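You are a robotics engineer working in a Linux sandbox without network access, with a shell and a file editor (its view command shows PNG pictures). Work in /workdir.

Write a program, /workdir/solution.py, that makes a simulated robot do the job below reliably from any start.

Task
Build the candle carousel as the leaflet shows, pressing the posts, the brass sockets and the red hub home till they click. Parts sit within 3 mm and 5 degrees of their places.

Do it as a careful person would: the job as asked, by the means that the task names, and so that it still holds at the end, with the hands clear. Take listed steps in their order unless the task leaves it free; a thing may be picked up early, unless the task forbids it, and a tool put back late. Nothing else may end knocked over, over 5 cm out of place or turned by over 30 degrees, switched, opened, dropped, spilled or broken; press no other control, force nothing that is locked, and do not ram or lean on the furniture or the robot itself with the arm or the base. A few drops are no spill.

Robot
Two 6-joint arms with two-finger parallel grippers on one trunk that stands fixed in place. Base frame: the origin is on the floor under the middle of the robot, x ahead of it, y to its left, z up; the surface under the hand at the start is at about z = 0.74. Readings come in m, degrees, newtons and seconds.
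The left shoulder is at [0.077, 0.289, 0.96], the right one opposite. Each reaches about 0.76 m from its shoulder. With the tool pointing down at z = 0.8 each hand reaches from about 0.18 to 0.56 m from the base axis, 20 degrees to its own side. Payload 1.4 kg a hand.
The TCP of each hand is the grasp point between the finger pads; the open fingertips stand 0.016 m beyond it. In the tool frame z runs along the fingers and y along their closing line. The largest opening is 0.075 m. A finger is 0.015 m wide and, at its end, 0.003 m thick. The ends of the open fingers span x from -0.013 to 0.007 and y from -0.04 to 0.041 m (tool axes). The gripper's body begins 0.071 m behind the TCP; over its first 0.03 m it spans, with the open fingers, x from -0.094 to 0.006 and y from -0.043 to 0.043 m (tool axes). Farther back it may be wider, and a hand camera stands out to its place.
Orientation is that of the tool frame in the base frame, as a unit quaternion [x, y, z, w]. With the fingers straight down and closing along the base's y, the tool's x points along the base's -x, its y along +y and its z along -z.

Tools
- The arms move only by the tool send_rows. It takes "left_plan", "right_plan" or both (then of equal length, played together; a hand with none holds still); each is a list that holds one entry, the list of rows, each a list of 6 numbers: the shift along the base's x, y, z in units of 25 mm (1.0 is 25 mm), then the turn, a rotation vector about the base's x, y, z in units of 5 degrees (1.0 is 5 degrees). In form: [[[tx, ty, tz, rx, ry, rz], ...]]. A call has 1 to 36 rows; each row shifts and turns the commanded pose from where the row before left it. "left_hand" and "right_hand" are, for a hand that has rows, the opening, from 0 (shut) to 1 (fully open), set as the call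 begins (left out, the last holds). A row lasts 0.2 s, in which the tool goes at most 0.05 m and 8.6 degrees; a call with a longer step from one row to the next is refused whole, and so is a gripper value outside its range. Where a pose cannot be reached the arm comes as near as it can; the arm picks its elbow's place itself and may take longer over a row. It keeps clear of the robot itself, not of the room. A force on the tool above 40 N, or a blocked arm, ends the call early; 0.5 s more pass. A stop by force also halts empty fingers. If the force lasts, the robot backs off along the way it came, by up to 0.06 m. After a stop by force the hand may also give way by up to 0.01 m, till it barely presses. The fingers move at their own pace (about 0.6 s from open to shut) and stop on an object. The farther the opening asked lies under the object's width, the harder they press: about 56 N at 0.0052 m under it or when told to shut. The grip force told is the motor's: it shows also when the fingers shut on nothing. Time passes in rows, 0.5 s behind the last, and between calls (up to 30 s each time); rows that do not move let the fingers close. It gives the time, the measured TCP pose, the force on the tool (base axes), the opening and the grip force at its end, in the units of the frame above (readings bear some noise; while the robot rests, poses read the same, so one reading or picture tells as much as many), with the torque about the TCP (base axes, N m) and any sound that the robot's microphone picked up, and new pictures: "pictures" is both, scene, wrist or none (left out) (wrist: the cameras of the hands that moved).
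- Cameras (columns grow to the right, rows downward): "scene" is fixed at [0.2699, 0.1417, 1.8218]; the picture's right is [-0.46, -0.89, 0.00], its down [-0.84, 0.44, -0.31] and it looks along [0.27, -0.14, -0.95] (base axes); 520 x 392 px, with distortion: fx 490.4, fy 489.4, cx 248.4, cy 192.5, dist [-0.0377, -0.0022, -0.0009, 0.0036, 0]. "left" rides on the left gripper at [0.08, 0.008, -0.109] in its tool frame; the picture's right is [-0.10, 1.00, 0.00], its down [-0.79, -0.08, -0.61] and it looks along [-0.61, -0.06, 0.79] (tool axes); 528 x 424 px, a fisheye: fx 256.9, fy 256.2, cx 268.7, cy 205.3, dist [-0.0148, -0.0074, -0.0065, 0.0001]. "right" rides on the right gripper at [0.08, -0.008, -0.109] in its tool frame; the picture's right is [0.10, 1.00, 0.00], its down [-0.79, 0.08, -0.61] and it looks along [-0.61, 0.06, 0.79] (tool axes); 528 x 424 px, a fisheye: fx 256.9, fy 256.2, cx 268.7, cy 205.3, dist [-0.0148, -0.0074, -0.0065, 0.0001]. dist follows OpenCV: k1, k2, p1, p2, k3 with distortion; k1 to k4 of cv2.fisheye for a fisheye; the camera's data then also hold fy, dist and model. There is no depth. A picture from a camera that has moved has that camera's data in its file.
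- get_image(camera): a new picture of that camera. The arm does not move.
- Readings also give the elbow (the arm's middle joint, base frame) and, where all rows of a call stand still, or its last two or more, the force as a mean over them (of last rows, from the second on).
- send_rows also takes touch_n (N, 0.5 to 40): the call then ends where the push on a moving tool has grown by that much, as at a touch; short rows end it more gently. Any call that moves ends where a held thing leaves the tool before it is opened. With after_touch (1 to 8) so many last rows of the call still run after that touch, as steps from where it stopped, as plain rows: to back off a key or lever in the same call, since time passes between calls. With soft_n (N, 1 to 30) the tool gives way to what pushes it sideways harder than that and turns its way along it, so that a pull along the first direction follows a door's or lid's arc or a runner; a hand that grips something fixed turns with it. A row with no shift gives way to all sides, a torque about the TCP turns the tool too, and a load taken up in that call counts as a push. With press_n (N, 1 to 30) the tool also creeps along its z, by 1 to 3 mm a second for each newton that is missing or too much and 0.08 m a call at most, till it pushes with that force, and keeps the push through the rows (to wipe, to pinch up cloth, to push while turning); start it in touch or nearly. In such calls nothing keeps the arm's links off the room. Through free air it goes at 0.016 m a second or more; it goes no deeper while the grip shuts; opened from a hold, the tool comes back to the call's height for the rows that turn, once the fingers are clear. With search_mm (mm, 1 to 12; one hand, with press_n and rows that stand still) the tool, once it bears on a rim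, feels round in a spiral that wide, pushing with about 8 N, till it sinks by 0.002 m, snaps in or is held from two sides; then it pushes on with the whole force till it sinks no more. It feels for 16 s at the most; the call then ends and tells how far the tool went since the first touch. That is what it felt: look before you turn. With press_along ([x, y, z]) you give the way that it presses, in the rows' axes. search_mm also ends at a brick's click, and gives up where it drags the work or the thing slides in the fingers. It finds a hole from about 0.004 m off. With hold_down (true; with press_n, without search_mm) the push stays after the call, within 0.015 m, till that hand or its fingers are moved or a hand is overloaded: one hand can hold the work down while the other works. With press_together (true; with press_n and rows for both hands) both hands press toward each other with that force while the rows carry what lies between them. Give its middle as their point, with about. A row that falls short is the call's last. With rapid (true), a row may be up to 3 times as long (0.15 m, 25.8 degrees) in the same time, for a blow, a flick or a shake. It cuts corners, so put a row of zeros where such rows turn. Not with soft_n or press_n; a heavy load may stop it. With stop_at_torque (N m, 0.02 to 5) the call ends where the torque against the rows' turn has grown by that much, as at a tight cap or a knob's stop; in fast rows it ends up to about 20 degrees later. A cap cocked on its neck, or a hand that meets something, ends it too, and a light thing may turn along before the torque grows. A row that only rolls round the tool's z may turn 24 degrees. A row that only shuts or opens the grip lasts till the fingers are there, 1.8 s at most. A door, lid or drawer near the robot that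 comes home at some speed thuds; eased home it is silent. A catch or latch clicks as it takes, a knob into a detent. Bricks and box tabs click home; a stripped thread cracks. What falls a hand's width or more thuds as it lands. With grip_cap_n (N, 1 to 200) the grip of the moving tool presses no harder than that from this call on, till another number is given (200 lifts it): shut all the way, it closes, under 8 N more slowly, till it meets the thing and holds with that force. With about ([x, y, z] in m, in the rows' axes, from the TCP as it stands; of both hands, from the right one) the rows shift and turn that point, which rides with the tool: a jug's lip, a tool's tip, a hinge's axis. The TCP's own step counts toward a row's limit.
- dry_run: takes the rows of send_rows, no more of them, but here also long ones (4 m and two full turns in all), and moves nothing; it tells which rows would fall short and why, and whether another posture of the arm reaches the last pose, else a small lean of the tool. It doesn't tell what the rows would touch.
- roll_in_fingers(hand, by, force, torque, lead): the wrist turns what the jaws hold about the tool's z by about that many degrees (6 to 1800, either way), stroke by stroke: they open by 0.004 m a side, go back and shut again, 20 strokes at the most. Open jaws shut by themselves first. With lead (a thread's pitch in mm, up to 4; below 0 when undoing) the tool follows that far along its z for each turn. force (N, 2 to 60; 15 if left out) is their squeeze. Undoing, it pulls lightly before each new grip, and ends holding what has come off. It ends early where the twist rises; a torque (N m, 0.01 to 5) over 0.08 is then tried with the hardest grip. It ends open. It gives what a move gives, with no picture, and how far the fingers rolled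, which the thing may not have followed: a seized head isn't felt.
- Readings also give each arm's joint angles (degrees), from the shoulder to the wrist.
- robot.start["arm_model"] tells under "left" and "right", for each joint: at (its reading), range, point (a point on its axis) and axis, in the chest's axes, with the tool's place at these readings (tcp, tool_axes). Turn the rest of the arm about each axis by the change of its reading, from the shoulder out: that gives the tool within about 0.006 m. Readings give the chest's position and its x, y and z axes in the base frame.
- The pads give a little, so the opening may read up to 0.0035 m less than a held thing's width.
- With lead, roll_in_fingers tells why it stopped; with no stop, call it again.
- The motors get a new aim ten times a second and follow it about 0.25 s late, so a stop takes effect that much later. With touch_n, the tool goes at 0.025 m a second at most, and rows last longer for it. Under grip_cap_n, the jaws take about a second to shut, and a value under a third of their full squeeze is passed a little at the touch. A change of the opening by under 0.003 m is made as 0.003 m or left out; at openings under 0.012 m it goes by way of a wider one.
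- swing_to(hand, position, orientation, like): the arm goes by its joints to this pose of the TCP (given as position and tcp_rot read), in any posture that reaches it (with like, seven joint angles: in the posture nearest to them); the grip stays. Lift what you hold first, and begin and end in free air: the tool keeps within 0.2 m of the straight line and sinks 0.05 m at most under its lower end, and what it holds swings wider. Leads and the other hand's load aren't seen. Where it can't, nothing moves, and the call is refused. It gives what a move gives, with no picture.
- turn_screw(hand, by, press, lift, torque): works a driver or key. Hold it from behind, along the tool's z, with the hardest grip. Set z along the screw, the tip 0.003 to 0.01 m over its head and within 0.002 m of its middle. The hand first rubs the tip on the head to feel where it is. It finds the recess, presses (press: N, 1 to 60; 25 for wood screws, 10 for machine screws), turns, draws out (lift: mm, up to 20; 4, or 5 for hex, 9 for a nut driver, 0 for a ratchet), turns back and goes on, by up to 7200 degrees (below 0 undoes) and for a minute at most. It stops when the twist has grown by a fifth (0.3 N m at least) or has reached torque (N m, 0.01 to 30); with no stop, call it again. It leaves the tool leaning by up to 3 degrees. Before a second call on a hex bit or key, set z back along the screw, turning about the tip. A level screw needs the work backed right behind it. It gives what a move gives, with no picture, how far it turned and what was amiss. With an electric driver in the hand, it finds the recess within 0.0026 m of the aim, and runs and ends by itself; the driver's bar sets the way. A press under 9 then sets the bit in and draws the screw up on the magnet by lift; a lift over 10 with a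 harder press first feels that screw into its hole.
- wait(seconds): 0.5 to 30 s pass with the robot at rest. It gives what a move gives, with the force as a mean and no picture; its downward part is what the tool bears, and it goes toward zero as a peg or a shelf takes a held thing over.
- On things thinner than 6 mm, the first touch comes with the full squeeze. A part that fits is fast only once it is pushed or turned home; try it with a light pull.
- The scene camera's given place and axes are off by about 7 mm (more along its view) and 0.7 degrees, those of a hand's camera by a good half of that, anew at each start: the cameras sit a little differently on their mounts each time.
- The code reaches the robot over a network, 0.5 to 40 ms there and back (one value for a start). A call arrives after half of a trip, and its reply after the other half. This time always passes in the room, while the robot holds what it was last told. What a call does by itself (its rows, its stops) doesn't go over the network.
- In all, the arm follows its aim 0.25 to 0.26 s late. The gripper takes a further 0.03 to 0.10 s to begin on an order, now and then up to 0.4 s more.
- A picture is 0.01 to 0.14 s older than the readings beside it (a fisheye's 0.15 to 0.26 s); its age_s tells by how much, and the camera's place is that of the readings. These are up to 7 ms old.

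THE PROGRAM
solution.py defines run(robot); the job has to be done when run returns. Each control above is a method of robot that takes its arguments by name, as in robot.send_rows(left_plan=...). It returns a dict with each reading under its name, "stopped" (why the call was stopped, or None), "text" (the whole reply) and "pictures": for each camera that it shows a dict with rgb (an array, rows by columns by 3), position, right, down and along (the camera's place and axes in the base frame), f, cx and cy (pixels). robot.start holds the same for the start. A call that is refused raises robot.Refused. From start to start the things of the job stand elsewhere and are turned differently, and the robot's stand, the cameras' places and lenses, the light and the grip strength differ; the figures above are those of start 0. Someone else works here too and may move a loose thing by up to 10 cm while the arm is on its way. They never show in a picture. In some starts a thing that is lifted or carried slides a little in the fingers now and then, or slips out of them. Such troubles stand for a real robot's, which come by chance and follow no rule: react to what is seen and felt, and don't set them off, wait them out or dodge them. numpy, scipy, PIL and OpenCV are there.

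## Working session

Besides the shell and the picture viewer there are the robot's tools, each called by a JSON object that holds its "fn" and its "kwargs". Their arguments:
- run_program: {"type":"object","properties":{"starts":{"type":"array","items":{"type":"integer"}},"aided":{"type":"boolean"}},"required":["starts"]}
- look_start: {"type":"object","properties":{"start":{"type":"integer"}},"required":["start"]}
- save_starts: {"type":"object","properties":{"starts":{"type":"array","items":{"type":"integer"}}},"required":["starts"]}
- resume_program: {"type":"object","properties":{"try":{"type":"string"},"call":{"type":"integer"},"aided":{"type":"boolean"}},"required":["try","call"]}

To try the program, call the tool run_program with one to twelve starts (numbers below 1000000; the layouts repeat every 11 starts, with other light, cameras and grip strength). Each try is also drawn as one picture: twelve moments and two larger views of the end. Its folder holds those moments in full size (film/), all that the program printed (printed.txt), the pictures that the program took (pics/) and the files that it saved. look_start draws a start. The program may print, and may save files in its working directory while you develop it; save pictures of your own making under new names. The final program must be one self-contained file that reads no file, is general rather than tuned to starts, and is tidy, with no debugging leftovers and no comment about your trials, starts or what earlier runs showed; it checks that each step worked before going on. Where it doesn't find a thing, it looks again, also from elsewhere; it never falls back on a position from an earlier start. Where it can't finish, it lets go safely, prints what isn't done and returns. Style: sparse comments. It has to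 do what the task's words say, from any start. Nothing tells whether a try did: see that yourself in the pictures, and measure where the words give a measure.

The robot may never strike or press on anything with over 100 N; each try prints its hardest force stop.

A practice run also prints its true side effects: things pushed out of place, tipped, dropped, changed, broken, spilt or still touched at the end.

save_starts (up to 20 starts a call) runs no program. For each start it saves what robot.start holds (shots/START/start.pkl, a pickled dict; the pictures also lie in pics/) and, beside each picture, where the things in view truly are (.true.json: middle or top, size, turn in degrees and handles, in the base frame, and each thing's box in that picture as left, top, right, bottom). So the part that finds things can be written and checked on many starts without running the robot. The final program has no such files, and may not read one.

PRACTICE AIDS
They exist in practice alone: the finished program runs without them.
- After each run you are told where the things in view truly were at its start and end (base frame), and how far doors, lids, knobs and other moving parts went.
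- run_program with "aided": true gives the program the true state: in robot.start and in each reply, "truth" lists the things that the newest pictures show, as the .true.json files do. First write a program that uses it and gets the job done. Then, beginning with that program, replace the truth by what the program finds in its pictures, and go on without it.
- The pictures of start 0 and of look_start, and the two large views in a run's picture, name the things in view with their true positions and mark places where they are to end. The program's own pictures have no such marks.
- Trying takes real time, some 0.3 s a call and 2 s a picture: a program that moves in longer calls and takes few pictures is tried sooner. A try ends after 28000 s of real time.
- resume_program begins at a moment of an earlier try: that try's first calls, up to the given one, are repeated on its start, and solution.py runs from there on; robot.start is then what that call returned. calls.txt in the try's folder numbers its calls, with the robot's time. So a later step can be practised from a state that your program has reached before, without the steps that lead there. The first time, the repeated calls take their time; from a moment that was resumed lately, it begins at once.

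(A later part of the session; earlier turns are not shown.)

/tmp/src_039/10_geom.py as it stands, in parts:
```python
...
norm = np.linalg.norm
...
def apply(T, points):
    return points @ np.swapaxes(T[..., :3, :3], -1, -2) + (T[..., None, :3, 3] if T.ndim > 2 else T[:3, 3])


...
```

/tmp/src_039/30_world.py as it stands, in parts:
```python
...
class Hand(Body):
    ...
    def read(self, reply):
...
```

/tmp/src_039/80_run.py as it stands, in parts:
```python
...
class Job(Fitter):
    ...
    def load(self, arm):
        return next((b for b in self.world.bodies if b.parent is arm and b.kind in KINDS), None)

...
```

View /workdir/view/a.png

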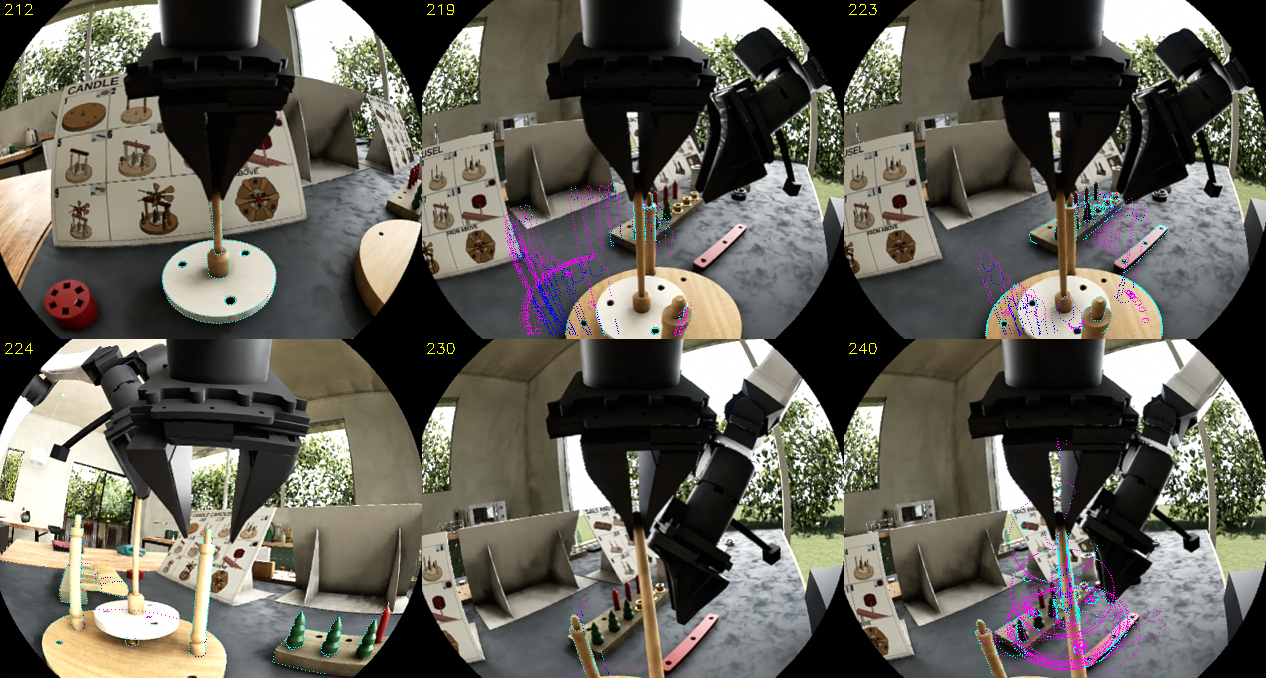

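```bash
cd /workdir/dev; export OMP_NUM_THREADS=1; cat > t65.py <<'E'
# how far held things slid within one call (true state)
import glob,pickle,sys,numpy as np,collections
from scipy.spatial.transform import Rotation as Ro
runs=0; outs=collections.Counter(); slides=[]
for d in sorted(sum((glob.glob('/workdir/runs/'+p+'*_start*') for p in sys.argv[1:]),[])):
    try: L=pickle.load(open(d+'/log.pkl','rb')); N=open(d+'/notes.txt').read()
    except Exception: continue
    if 'INJECT' in N: continue
    runs+=1; steps=[(int(l.split()[0]),l.split()[3]) for l in N.split('\n') if ' STEP ' in l]; last={}
    kind=lambda i:([k for n,k in steps if n<=i] or ['?'])[-1]
    names={'post':'turned post','turntable':'turntable','tree':'fir tree','bar':'cross bar','candle':'small candle','vane':'vane'}
    for i,(n,k,r) in enumerate(L):
        if n!='send_rows': continue
        if 'left the tool' in str(r.get('stopped')): outs[kind(i)]+=1; last={}; continue
        for s in ('left','right'):
            if s+'_plan' not in k: continue
            t=[a for a in r.get('truth') or [] if a['name']==names.get(kind(i))]
            if r[s+'_grasp_force']<10 or not t: last.pop(s,None); continue
            p=np.array(r[s+'_position']); a=min(t,key=lambda a:np.linalg.norm(a['centre']-p)); v=Ro.from_quat(r[s+'_tcp_rot']).inv().apply(a['centre']-p)
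            if np.linalg.norm(v)>0.11: last.pop(s,None); continue
            if s in last and np.linalg.norm(v-last[s])>0.016: slides.append((d[-12:],i,kind(i),int(np.linalg.norm(v-last[s])*1000)))
            last[s]=v
print(runs,'runs; left the tool:',dict(outs)); print([s for s in slides])
E
python3 t65.py 02 03 044
```

```text
89 runs; left the tool: {'socket': 7, 'post': 1}
[('/023_start31', 48, 'post', 30), ('/023_start32', 47, 'post', 32), ('/023_start32', 136, 'turntable', 17), ('/023_start33', 54, 'post', 31), ('/023_start34', 52, 'post', 29), ('/023_start35', 45, 'post', 32), ('/023_start36', 43, 'post', 29), ('/023_start37', 49, 'post', 30), ('/023_start38', 52, 'post', 32), ('/023_start39', 52, 'post', 29), ('/023_start40', 47, 'post', 30), ('/023_start41', 50, 'post', 33), ('/025_start42', 53, 'post', 31), ('/025_start42', 56, 'post', 57), ('/025_start42', 122, 'turntable', 24), ('/025_start43', 51, 'post', 32), ('/025_start43', 54, 'post', 61), ('/025_start43', 601, 'candle', 19), ('/025_start43', 650, 'candle', 16), ('/025_start44', 48, 'post', 31), ('/025_start44', 51, 'post', 52), ('/025_start45', 54, 'post', 29), ('/025_start46', 43, 'post', 29), ('/025_start46', 46, 'post', 29), ('/025_start47', 48, 'post', 30), ('/025_start47', 51, 'post', 30), ('/027_start48', 26, 'post', 30), ('/027_start49', 48, 'post', 31), ('/027_start49', 51, 'post', 62), ('/027_start49', 285, 'tree', 16), ('/027_start49', 531, 'candle', 17), ('/027_start50', 50, 'post', 30), ('/027_start50', 53, 'post', 33), ('/027_start51', 47, 'post', 30), ('/027_start51', 50, 'post', 50), ('/027_start52', 62, 'post', 34), ('/027_start52', 65, 'post', 30), ('/027_start53', 47, 'post', 31), ('/027_start53', 50, 'post', 61), ('/031_start64', 46, 'post', 30), ('/031_start65', 43, 'post', 30),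 ('/031_start65', 46, 'post', 52), ('/031_start65', 583, 'candle', 18), ('/031_start66', 50, 'post', 31), ('/031_start66', 53, 'post', 31), ('/031_start67', 45, 'post', 31), ('/031_start68', 48, 'post', 32), ('/031_start68', 51, 'post', 29), ('/031_start69', 44, 'post', 30), ('/031_start70', 45, 'post', 30), ('/031_start70', 48, 'post', 39), ('/031_start71', 44, 'post', 31), ('/031_start71', 47, 'post', 51), ('/031_start71', 215, 'tree', 17), ('/031_start71', 531, 'candle', 17), ('/031_start72', 53, 'post', 31), ('/031_start72', 56, 'post', 32), ('/033_start74', 43, 'post', 32), ('/033_start74', 46, 'post', 30), ('/033_start74', 114, 'turntable', 16), ('/033_start74', 918, 'vane', 18), ('/033_start74', 974, 'vane', 27), ('/033_start75', 49, 'post', 31), ('/033_start76', 48, 'post', 32), ('/033_start76', 51, 'post', 63), ('/033_start76', 553, 'candle', 17), ('/033_start77', 49, 'post', 32), ('/033_start77', 52, 'post', 42), ('/033_start78', 51, 'post', 29), ('/033_start79', 53, 'post', 31), ('/033_start79', 56, 'post', 31), ('/033_start80', 43, 'post', 29), ('/033_start81', 51, 'post', 30), ('/033_start84', 48, 'post', 30), ('/035_start77', 51, 'post', 31), ('/035_start77', 54, 'post', 31), ('/035_start79', 50, 'post', 33), ('/035_start79', 53, 'post', 34), ('/035_start80', 49, 'post', 31), ('/036_start82', 43, 'post', 31), ('/036_start82', 46, 'post', 42), ('/036_start82', 161, 'tree', 16), ('/036_start82', 271, 'tree', 17), ('/036_start82', 525, 'candle', 17), ('/036_start83', 50, 'post', 33), ('/036_start83', 53, 'post', 28), ('/036_start85', 61, 'post', 33), ('/036_start85', 817, 'vane', 17), ('/036_start85', 992, 'vane', 16), ('/036_start85', 1060, 'vane', 24), ('/036_start86', 46, 'post', 30), ('/036_start86', 49, 'post', 60), ('/036_start87', 51, 'post', 30), ('/036_start87',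 54, 'post', 59), ('/036_start87', 578, 'candle', 17), ('/036_start88', 45, 'post', 31), ('/036_start88', 48, 'post', 42), ('/036_start89', 51, 'post', 31), ('/036_start89', 1363, 'vane', 21), ('/036_start89', 1365, 'vane', 20), ('/036_start89', 1366, 'vane', 22), ('/036_start89', 1369, 'vane', 22), ('/036_start89', 1370, 'vane', 21), ('/036_start89', 1372, 'vane', 19), ('/036_start89', 1373, 'vane', 19), ('/036_start89', 1392, 'vane', 25), ('/036_start89', 1395, 'vane', 23), ('/036_start89', 1522, 'vane', 23), ('/036_start89', 1526, 'vane', 25), ('/036_start89', 1544, 'vane', 22), ('/036_start89', 1545, 'vane', 22), ('/036_start89', 1556, 'vane', 21), ('/036_start89', 1557, 'vane', 22), ('/036_start89', 1567, 'vane', 21), ('/036_start89', 1568, 'vane', 22), ('/036_start89', 1577, 'vane', 19), ('/036_start89', 1578, 'vane', 21), ('/036_start89', 1590, 'vane', 21), ('/036_start89', 1591, 'vane', 21), ('/036_start89', 1606, 'vane', 19), ('/036_start90', 50, 'post', 31), ('/036_start91', 46, 'post', 28), ('/036_start92', 49, 'post', 31), ('/036_start92', 52, 'post', 40), ('/036_start93', 54, 'post', 32), ('/036_start93', 57, 'post', 51), ('/036_start93', 288, 'tree', 16), ('/036_start93', 339, 'tree', 16), ('/036_start93', 634, 'candle', 20), ('/036_start94', 56, 'post', 30), ('/036_start94', 59, 'post', 40), ('/037_start89', 46, 'post', 30), ('/037_start95', 49, 'post', 29), ('/037_start96', 45, 'post', 36), ('/037_start96', 1047, 'vane', 21), ('/037_start96', 1106, 'vane', 22), ('038_start100', 45, 'post', 28), ('038_start101', 47, 'post', 29), ('038_start101', 50, 'post', 40), ('038_start103', 44, 'post', 30), ('038_start103', 47, 'post', 41), ('038_start104', 43, 'post', 31), ('038_start104', 46, 'post', 51), ('038_start104', 556, 'candle', 19), ('038_start105', 53, 'post',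 30), ('038_start105', 56, 'post', 40), ('038_start106', 44, 'post', 29), ('038_start107', 47, 'post', 33), ('038_start107', 847, 'vane', 17), ('038_start107', 908, 'vane', 16), ('038_start107', 960, 'vane', 17), ('038_start107', 1033, 'vane', 26), ('038_start108', 48, 'post', 31), ('038_start109', 55, 'post', 30), ('038_start109', 58, 'post', 55), ('038_start109', 588, 'candle', 18), ('038_start110', 43, 'post', 31), ('038_start110', 46, 'post', 31), ('038_start111', 49, 'post', 29), ('044_start102', 50, 'post', 29), ('044_start203', 53, 'post', 31), ('044_start203', 56, 'post', 40), ('044_start203', 564, 'candle', 18), ('044_start206', 51, 'post', 32), ('044_start206', 54, 'post', 30), ('044_start206', 934, 'vane', 21), ('044_start206', 988, 'vane', 23), ('044_start209', 48, 'post', 31), ('044_start209', 51, 'post', 28), ('044_start209', 216, 'turntable', 63), ('044_start209', 228, 'turntable', 34), ('044_start209', 229, 'turntable', 47), ('044_start216', 46, 'post', 30), ('044_start218', 56, 'post', 30), ('044_start239', 47, 'post', 33), ('044_start239', 50, 'post', 36), ('044_start239', 831, 'vane', 17), ('044_start239', 948, 'vane', 26), ('044_start273', 50, 'post', 31), ('044_start285', 44, 'post', 32), ('044_start285', 47, 'post', 58), ('044_start285', 556, 'candle', 16), ('044_start288', 46, 'post', 30), ('044_start294', 48, 'post', 33), ('044_start294', 51, 'post', 30), ('044_start294', 899, 'vane', 16), ('044_start294', 1026, 'vane', 20), ('044_start294', 1076, 'vane', 25), ('044_start294', 1149, 'vane', 20), ('044_start297', 43, 'post', 30), ('044_start297', 46, 'post', 40)]
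```

```bash
cd /workdir; wc -l src/*; cat src/60_bench.py
```

```text
   222 src/10_geom.py
    65 src/20_parts.py
   249 src/30_world.py
   332 src/40_see.py
   373 src/50_arm.py
   360 src/60_bench.py
   480 src/70_job.py
   318 src/80_run.py
  2399 total
# ---------------------------------------------------------------- the bench

class Kind:
    """How a part is gripped and fitted, in mm.

    `grips` lie on its middle line, and the pads stay `back` from them. `gates` are the heights over its seat at which
    it enters a hole, `rests` the directions in its own frame that may point down when it lies loose."""

    def __init__(self, side, width, grips, tip, gates, rests=(), press=False, turns=None, lever=0, back=0):
        self.side, self.width, self.grips, self.tip = side, width * MM, grips, tip * MM
        self.gates, self.depth, self.rests = np.array(gates) * MM, gates[0] * MM, rests
        self.press, self.turns, self.lever, self.back = press, turns, lever * MM, back * MM
        self.opening = min(self.width + 0.016, FULL_WIDTH)


KINDS = {
    'pin': Kind('right', 5, [(0, 0, 17, 0)], 0, [0]),
    'post': Kind('right', 15, [(0, 0, z, 0) for z in (75, 90)], -13.3, [13.3], [(1, 0, 0)], press=True),
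    'turntable': Kind('left', 7, [(0, 0, z, 0) for z in (80, 95, 110)], 0, [23], [-UP, (1, 0, 0.31)]),
    'tree': Kind('right', 23.8, [(0, 0, 14.5, 0)], -7.5, [7.5], [(1, 0, 0.16)]),
    'bar': Kind('right', 26, [(0, y, 6, 90) for y in (-26, -11)], 0, [44, 16.2], [-UP, (1, 0, 0)],
                turns=(0, 180), lever=78, back=6.5),
    'socket': Kind('right', 20.8, [(0, 0, 18, 0)], -10.6, [10.6], [(1, 0, 0.2), (1, 0, -1), UP, -UP], press=True),
    'candle': Kind('right', 14, [(0, 0, z, 0) for z in (40, 50)], 0, [15], [(1, 0, 0), -UP]),
    'hub': Kind('left', 58, [(0, 0, 13, 0)], 0, [16], [-UP, UP, (1, 0, 0)], press=True),
    'vane': Kind('left', 10, [(x, 0, 6, 0) for x in (25, 19)], -17, [17],
                 [(0.18, 0.63, -0.75), (0.1, -0.62, 0.77), (-0.14, 0.99, -0.06)], turns=(0,), lever=15, back=6.5),
}
# Things are sought here first (x and y ranges in m, turns in degrees), and then all over the table.
USUAL_AREA = {'base': (0.3, 0.66, -0.22, 0.14), 'tray': (0.4, 0.7, -0.52, -0.18), 'rack': (0.18, 0.55, 0.08, 0.42),
              'turntable': (0.38, 0.72, 0.0, 0.36), 'hub': (0.36, 0.7, 0.12, 0.47), 'bar': (0.24, 0.56, -0.48, -0.1)}
WHOLE_TABLE = (0.18, 0.8, -0.6, 0.6)
USUAL_TURNS = {'tray': np.arange(-42, 43, 3), 'rack': np.arange(-51, 52, 3), 'bar': np.arange(-90, 90, 5)}
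HOLE_PERIOD = {'base': 360, 'turntable': 120, 'hub': 60}
VIEWS = [('right', 0.33, -0.25, 10, 25), ('left', 0.33, 0.25, -10, 25), ('right', 0.43, -0.36, -10, 25),
         ('left', 0.43, 0.27, 10, 25), ('right', 0.40, -0.13, 40, 15), ('left', 0.40, 0.14, -40, 15),
         ('right', 0.28, -0.36, -25, 5), ('left', 0.27, 0.32, 25, 5)]
SLIDE = np.array([1.5 * MM, 0.25 * MM, 1.5 * MM, 0.6 * DEG, 2 * DEG, 0.6 * DEG])
U = np.array([1e3, 1e3, 1e3, 57.3, 57.3, 57.3])


def overhang(part, grips):
    """How far the pads' middle lies over the part's top. A push squeezes out a part that is held by the fingertips."""
    return apply(grips, PAD[None])[..., 0, 2] - part.corners()[:, 2].max()


def note(*words):
    pass


class Bench:
    """The arms, the cameras and the kit, and the looking that keeps them known."""

    def __init__(self, robot):
        self.robot, world, shapes = robot, World(), kit_shapes()
        self.world, self.shares, self.thorough = world, {}, False
        self.arms = {side: Arm(world, side, robot) for side in ('left', 'right')}
        self.arms['left'].other, self.arms['right'].other = self.arms['right'], self.arms['left']
        scene = Body(world, 'camera', (), None, camera_pose(robot.start['pictures']['scene']), spread(6, 10, 0.7, 0.7))
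        self.cameras = {'scene': scene, **{side: arm.camera for side, arm in self.arms.items()}}
        self.table = Body(world, 'table', (), None, pose((0.5, 0, TABLE)), spread(0, 1.5, 0.1, 0))
        Body(world, 'trunk', [box(None, (100, 172), (-520, 520), (740, 835))])
        self.fence = Body(world, 'fence', [box(None, (700, 900), (-700, 600), (740, 1020)),
                                           box(None, (400, 900), (-900, -545), (740, 835))])
        self.things = {kind: Body(world, kind, shapes[kind], self.table, sd=np.zeros(6)) for kind in USUAL_AREA}
        self.missing = list(self.things.values())
        for thing in self.missing:
            thing.known = False
        self.base, self.turntable, self.hub = (self.things[k] for k in ('base', 'turntable', 'hub'))
        self.pin = Body(world, 'pin', shapes['pin'], self.base, place(z=26), np.zeros(6))
        self.stock = {kind: [Body(world, kind, shapes[kind], self.things['tray'], place(*p), spread(0.4, 0.3, 0.7, 0))
                             for p in places] for kind, places in TRAY_PLACES.items()}
        droop = pose(turn=(0, 2 * DEG, 0))
        self.stock['vane'] = [Body(world, 'vane', shapes['vane'], self.things['rack'], place(*p) @ droop,
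                                   spread(0.4, 0.3, 0.7, 1)) for p in RACK_PLACES]
        self.slots = {kind: (parts[0].parent, [part.nominal for part in parts]) for kind, parts in self.stock.items()}

    def level(self, T):
        """The pose on the table, in the table's frame, that lies under T."""
        T = inverse(self.table.pose()) @ T
        return pose((*T[:2, 3], 0), UP * heading(T[:3, 0]))

    def root(self, body):
        while body.parent is not self.table and body.parent not in self.arms.values():
            body = body.parent
        return body

    def stands(self, body):
        """Whether this is one of the larger things, upright on the table."""
        upright, height = body.local()[2, 2:]
        return body.kind in USUAL_AREA and body.parent is self.table and upright > 0.99 and height < 0.006

    def lose(self, part):
        """Forgets a part, all but the place where it was last."""
        part.put(self.table, inverse(self.table.pose()) @ part.pose(), np.zeros(6))
        part.known = False

    def slide(self, part, scale=1.0):
        """Allows for a held part's having slid between the pads."""
        part.loosen(SLIDE * scale, inverse(part.local()) @ pose(PAD))

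    def shot(self, name):
        return Shot(self.cameras[name], self.robot.get_image(camera=name)['pictures'][name])

    def fit(self, shot, bodies):
        """Matches a group. Gives the share of its outlines that was found (None if out of view) and each body's."""
        saved, shares, quality = self.world.save(), {}, None
        while bodies:
            result = shot.match(bodies)
            note('fit', shot, bodies, result)
            shares.update({b: share for b, (share, count) in zip(bodies, result) if count > 10})
            total = sum(count for _, count in result)
            if quality is None and total > 12:
                quality = sum(share * count for share, count in result) / total - 0.05 * max(shot.surprise - 6, 0)
            bad = [b for b in bodies if shares.get(b, 1) < 0.35]
            if total > 12 and quality >= 0.35 and not bad:
                break
            self.world.restore(saved)
            if total <= 12 or quality < 0.35:
                break
            bodies = [b for b in bodies if b not in bad]
        return quality, shares

    def mishaps(self, shot, thing, quality, shares):
        """Sets the state, turn by turn, to what may have befallen a thing."""
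        rotor, viewer = self.turntable, shot.camera.parent
        if thing.parent is not self.table:
            self.slide(thing, np.array([3, 1, 3, 1, 4, 1]))
            yield
            held, down = thing.local(), -thing.parent.pose()[2, :3]
            sunk = [shifted(held, down * depth * MM) for depth in (8, 16, 24, 32, 42, -8)]
            swung = [pose(PAD, (0, angle * DEG, 0)) @ pose(-PAD) @ held for angle in (15, -15, 30, -30, 50, -50)]
            for T in [T for T in sunk if overhang(thing, inverse(T)) < 8 * MM] + (swung if quality < 0.55 else []):
                thing.put(thing.parent, T, np.zeros(6))
                self.slide(thing, np.array([3, 2, 3, 2, 4, 2]))
                yield
            return
        if viewer and viewer.other.gripping and not viewer.gripping:
            # The working camera has just seen the thing, so it is rather the watching arm that is off.
            self.world.P[viewer.scatter, viewer.scatter] += (0.8 * DEG) ** 2
            yield
        thing.loosen(spread(7, 0, 0, 3))
        if rotor.parent is thing:
            rotor.loosen(spread(0, 0, 0, 8))
        yield
        if rotor.parent is thing and any(share < 0.5 for body, share in shares.items() if body.rides_on(rotor)):
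            shot.match([b for b in thing.group() if not b.rides_on(rotor)])
            turn = shot.best_turn(self.hub if self.hub.parent is rotor else rotor, 360)[0]
            rotor.put(thing, rotor.local() @ place(yaw=turn), spread(0.3, 0.3, 0.5, 4))
            yield

    def track(self, shot, thing, seeking=True):
        """Follows a thing, also if it has shifted. Gives the share of it that was seen; None if it is out of view."""
        def merit(quality, shares):
            return (quality or 0) + 0.2 * min(shares.values(), default=0)

        # The holding hand's own camera sees a part far better than the others do.
        held, own = thing.parent is not self.table, thing.parent is shot.camera.parent
        good, before = 0.85 if own else 0.76, self.world.save()
        best = self.fit(shot, thing.group())
        if best[0] is not None and merit(*best) < good:
            state, least = self.world.save(), 0.9 if held and (best[0] > 0.45 or not own) else 0.55
            self.world.restore(before)
            for _ in self.mishaps(shot, thing, *best):
                other = self.fit(shot, thing.group())
                if merit(*other) > max(merit(*best) + 0.1, least):
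                    note('shifted', thing.kind, best[0], other[0])
                    best, state = other, self.world.save()
                self.world.restore(before)
                if merit(*best) > good:
                    break
            self.world.restore(state)
        if seeking and best[0] is not None and best[0] < 0.45 and self.stands(thing):
            found = self.find(shot, thing)
            if found:
                return found
        self.shares.update(best[1])
        return best[0]

    def leads(self, shot, thing):
        """Poses worth trying for a thing: where such things stand, or around where it last stood."""
        last, bare = thing.pose(), len(thing.group()) <= 2
        region, turns = USUAL_AREA[thing.kind], USUAL_TURNS.get(thing.kind, [0])
        if self.thorough:
            region, turns = WHOLE_TABLE, np.arange(-180, 180, 4) if thing.kind in USUAL_TURNS else turns
        if thing.known:
            region = last[[0, 0, 1, 1], 3] + [-0.14, 0.14, -0.14, 0.14]
            turns = [heading(last[:3, 0]) / DEG] if thing.kind in HOLE_PERIOD else turns
        spots = [T for score, T in shot.candidates(thing, np.eye(4), region, turns) if score > 0.35]
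        if thing.kind not in HOLE_PERIOD:
            return spots
        if not bare:
            return [T @ place(yaw=yaw) for yaw in sorted(range(-60, 61, 10), key=abs) for T in spots + [last]]
        leads = []
        for T in spots:
            with supposed(thing, self.table, self.level(T)):
                thing.loosen(spread(6, 0.2, 0.1, 4))
                shot.match([thing])
                turn, dark = shot.best_turn(thing, HOLE_PERIOD[thing.kind])
                if dark > 0.4:
                    leads.append(thing.pose() @ place(yaw=turn))
        return leads

    def find(self, shot, thing):
        """Seeks a thing in a picture. Gives the share of it that was seen, or None."""
        saved, rotor = self.world.save(), self.turntable
        best = None, {}, saved
        for T in self.leads(shot, thing):
            thing.put(self.table, self.level(T), spread(6, 0.2, 0.1, 4))
            quality, shares = self.fit(shot, [b for b in thing.group() if not b.parent.rides_on(rotor)])
            note('find', thing.kind, T[:3, 3], quality, list(shares.values()))
            whole = shares and min(shares.get(thing, 1), np.median([*shares.values()])) > 0.5
            if whole and (quality or 0) > (best[0] or 0.6):
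                best = quality, shares, self.world.save()
            self.world.restore(saved)
            if (best[0] or 0) > 0.7:
                break
        self.world.restore(best[2])
        self.shares.update(best[1])
        self.missing = [t for t in self.missing if t is not thing or not best[0]]
        return best[0]

    def look(self, name, *wanted):
        """Takes a picture and matches the wanted bodies in it; `shares` then tells how well each was seen."""
        shot, self.shares = self.shot(name), {}
        for root in dict.fromkeys(self.root(b) for b in wanted):
            before = root.pose()
            quality = self.track(shot, root)
            if quality is not None and quality < 0.35 and (root.parent is self.table or root.parent.side == name):
                if self.stands(root):
                    self.missing.append(root)
                elif root.parent is self.table:
                    self.lose(root)
                raise Trouble(f'the {root.kind} is not where it was')
            if root.parent is self.table and norm(root.pose()[:3, 3] - before[:3, 3]) > 0.015:
                root.loosen(spread(10, 0, 0, 3))
                raise Trouble(f'the {root.kind} has moved')

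    def glance(self, name, *wanted):
        """Like `look`, for a camera whose view may be poor: what it does not make out is left as it was."""
        shot, self.shares = self.shot(name), {}
        for root in dict.fromkeys(self.root(b) for b in wanted):
            self.track(shot, root, seeking=False)

    def scan(self, name):
        """Follows all things on the table in one picture, and seeks the missing ones."""
        shot, self.shares = self.shot(name), {}
        for thing in sorted(self.things.values(), key=lambda t: t in self.missing):
            if thing in self.missing:
                across = np.mean(USUAL_AREA[thing.kind][2:]) * {'left': -1, 'right': 1, 'scene': 0}[name]
                if thing.known or self.thorough or across < 0.08:
                    self.find(shot, thing)
            elif thing.known and thing.parent is self.table:
                self.track(shot, thing)
        return shot

    def view(self, arm, tools, gap=ROOMY):
        """Takes the hand to the first of these poses that has room, if there is one."""
        q, reach = arm.posture(np.array(tools))
        q = q[(reach > 0) & (arm.room(q, cap=0.08) > gap)]
        if len(q):
            self.go(arm, q[:1])
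        return len(q) > 0

    def survey(self, least=0):
        """Looks over the table from above until all that stands on it is known."""
        for i, (side, x, y, yaw, pitch) in enumerate(VIEWS):
            if i >= least and not self.missing:
                return
            tools = [shifted(tool_turn(yaw * DEG, pitch * DEG), (x, y, z)) for z in (0.96, 1, 1.04)]
            if self.view(self.arms[side], tools, 0.07 if self.missing and not least else ROOMY):
                self.scan(side)
        if self.missing:
            for arm in self.arms.values():
                self.park(arm)
            self.scan('scene')
        if self.missing:
            self.thorough = True
            raise Trouble('not found: ' + ', '.join(t.kind for t in self.missing))

    def park(self, arm):
        way = 1 if arm.side == 'left' else -1
        q = arm.posture(shifted(tool_turn(way * 0.5, 0.1), (0.24, way * 0.43, 0.98)))[0]
        if np.abs(q - arm.true_joints()).max() > 0.1:
            arm.travel(q)

    def go(self, arm, postures):
        """Travels to the first of these postures, with the other arm clear of them all."""
        if arm.crowded(postures):
            self.park(arm.other)
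        try:
            arm.travel(postures[0])
        except NoWay:
            self.park(arm.other)
            arm.travel(postures[0])

    def outlooks(self, arm, marks, liking, postures, part):
        """Postures in which a hand's camera sees the marks, clear of the other arm's coming postures; and their merits.

        `liking` rates the lines of sight, given their directions and lengths."""
        n, middle, other, mount = 2500, marks.mean(0), arm.other, arm.camera.local()
        bearing = heading(middle - arm.chain.points[0])
        T = tool_turn(bearing + RANDOM.uniform(-1.3, 1.3, n), RANDOM.uniform(-0.1, 1.35, n))
        ray = unit(np.c_[RANDOM.uniform(-0.55, 0.1, n), RANDOM.uniform(-0.9, 0.9, n), np.ones(n)])
        T[:, :3, 3] = middle - apply(T, (mount[:3, 3] + ray * RANDOM.uniform(0.15, 0.34, (n, 1)))[:, None])[:, 0]
        T[0] = arm.pose()
        eyes = (T @ mount)[:, :3, 3]
        uv, seen = project(self.robot.start['pictures'][arm.side], apply(inverse(T @ mount), marks))
        merit = liking(unit(middle - eyes), norm(middle - eyes, axis=1)) * seen.all(1)
        merit *= ramp(norm(uv.mean(1) - [265, 190], axis=1), 330, 120) * ramp(uv[..., 1].min(1), 20, 70)
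        merit[0] *= 1.25
        order = np.argsort(-merit)[:1200]
        q, reach = arm.posture(T[order])
        k = np.flatnonzero((reach > 6 * DEG) & (q[:, 2] > 32 * DEG))[:400]
        order, q = order[k], q[k]
        merit[order] *= 0.7 + 0.3 * ramp(q[:, 2], 32 * DEG, 48 * DEG)
        now = other.q
        for posture in [other.true_joints(), *postures]:
            other.q = posture - other.error(posture)
            free = arm.clearance(q, cap=0.04) > np.where(order, 0.036, 0.031) if len(q) else []
            order, q = order[free], q[free]
        with left_out(arm, part):
            hidden = np.array([trace(self.world, other.camera, eyes[i], marks)[0].mean() for i in order[:60]])
        other.q = now
        return [(value, arm, posture) for value, posture in zip(merit[order[:60]] * (1 - hidden) ** 2, q)]

    def take_outlook(self, outlooks):
        """Moves a hand to the best of these outlooks that it gets to, and gives its arm."""
        for _, arm, q in sorted(outlooks, key=lambda outlook: -outlook[0])[:3]:
            note('outlook', arm.side, _, len(outlooks))
            with suppress(NoWay):
                if np.abs(q - arm.true_joints()).max() > 0.5 * DEG:
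                    arm.travel(q)
                return arm

    def watch(self, arm, marks, part, postures):
        """Sets the idle arm to see the marks across the working camera's line of sight in the last of its postures."""
        own = unit(marks.mean(0) - (arm.other.chain.forward(postures[-1])[0] @ arm.other.camera.local())[:3, 3])

        def liking(sight, length):
            slope = ramp(-sight[:, 2], 0.05, 0.3) * ramp(-sight[:, 2], 0.95, 0.5)
            return slope * norm(np.cross(sight, own), axis=1) / (length + 0.1)

        watching = self.take_outlook(self.outlooks(arm, marks, liking, postures, part))
        if not watching:
            self.park(arm)
        return watching

    def peer_at(self, point, part, earlier=(), wide=False):
        """Takes a picture of a point with either hand: from above, or else across the earlier lines of sight."""
        def liking(sight, length):
            lines = [unit(point - shot.camera.pose()[:3, 3]) for shot in earlier]
            across = [ramp(norm(np.cross(sight, line), axis=1), 0, 0.85) for line in lines]
            slope = np.min(across, 0) * ramp(-sight[:, 2], 0.15, 0.4) if earlier else ramp(-sight[:, 2], 0.3, 1)
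            return slope * (ramp(length, 0.1, 0.26) if wide else 1 / length)

        marks = point + np.array([(0, 0, 8), (10, 0, 3), (-10, 0, 3), (0, 10, 3), (0, -10, 3)]) * MM
        arm = self.take_outlook([outlook for arm in self.arms.values() if norm(point - arm.chain.points[0]) < 0.8
                                 for outlook in self.outlooks(arm, marks, liking, [], part)])
        return [self.scan(arm.side).still()] if arm else []
```

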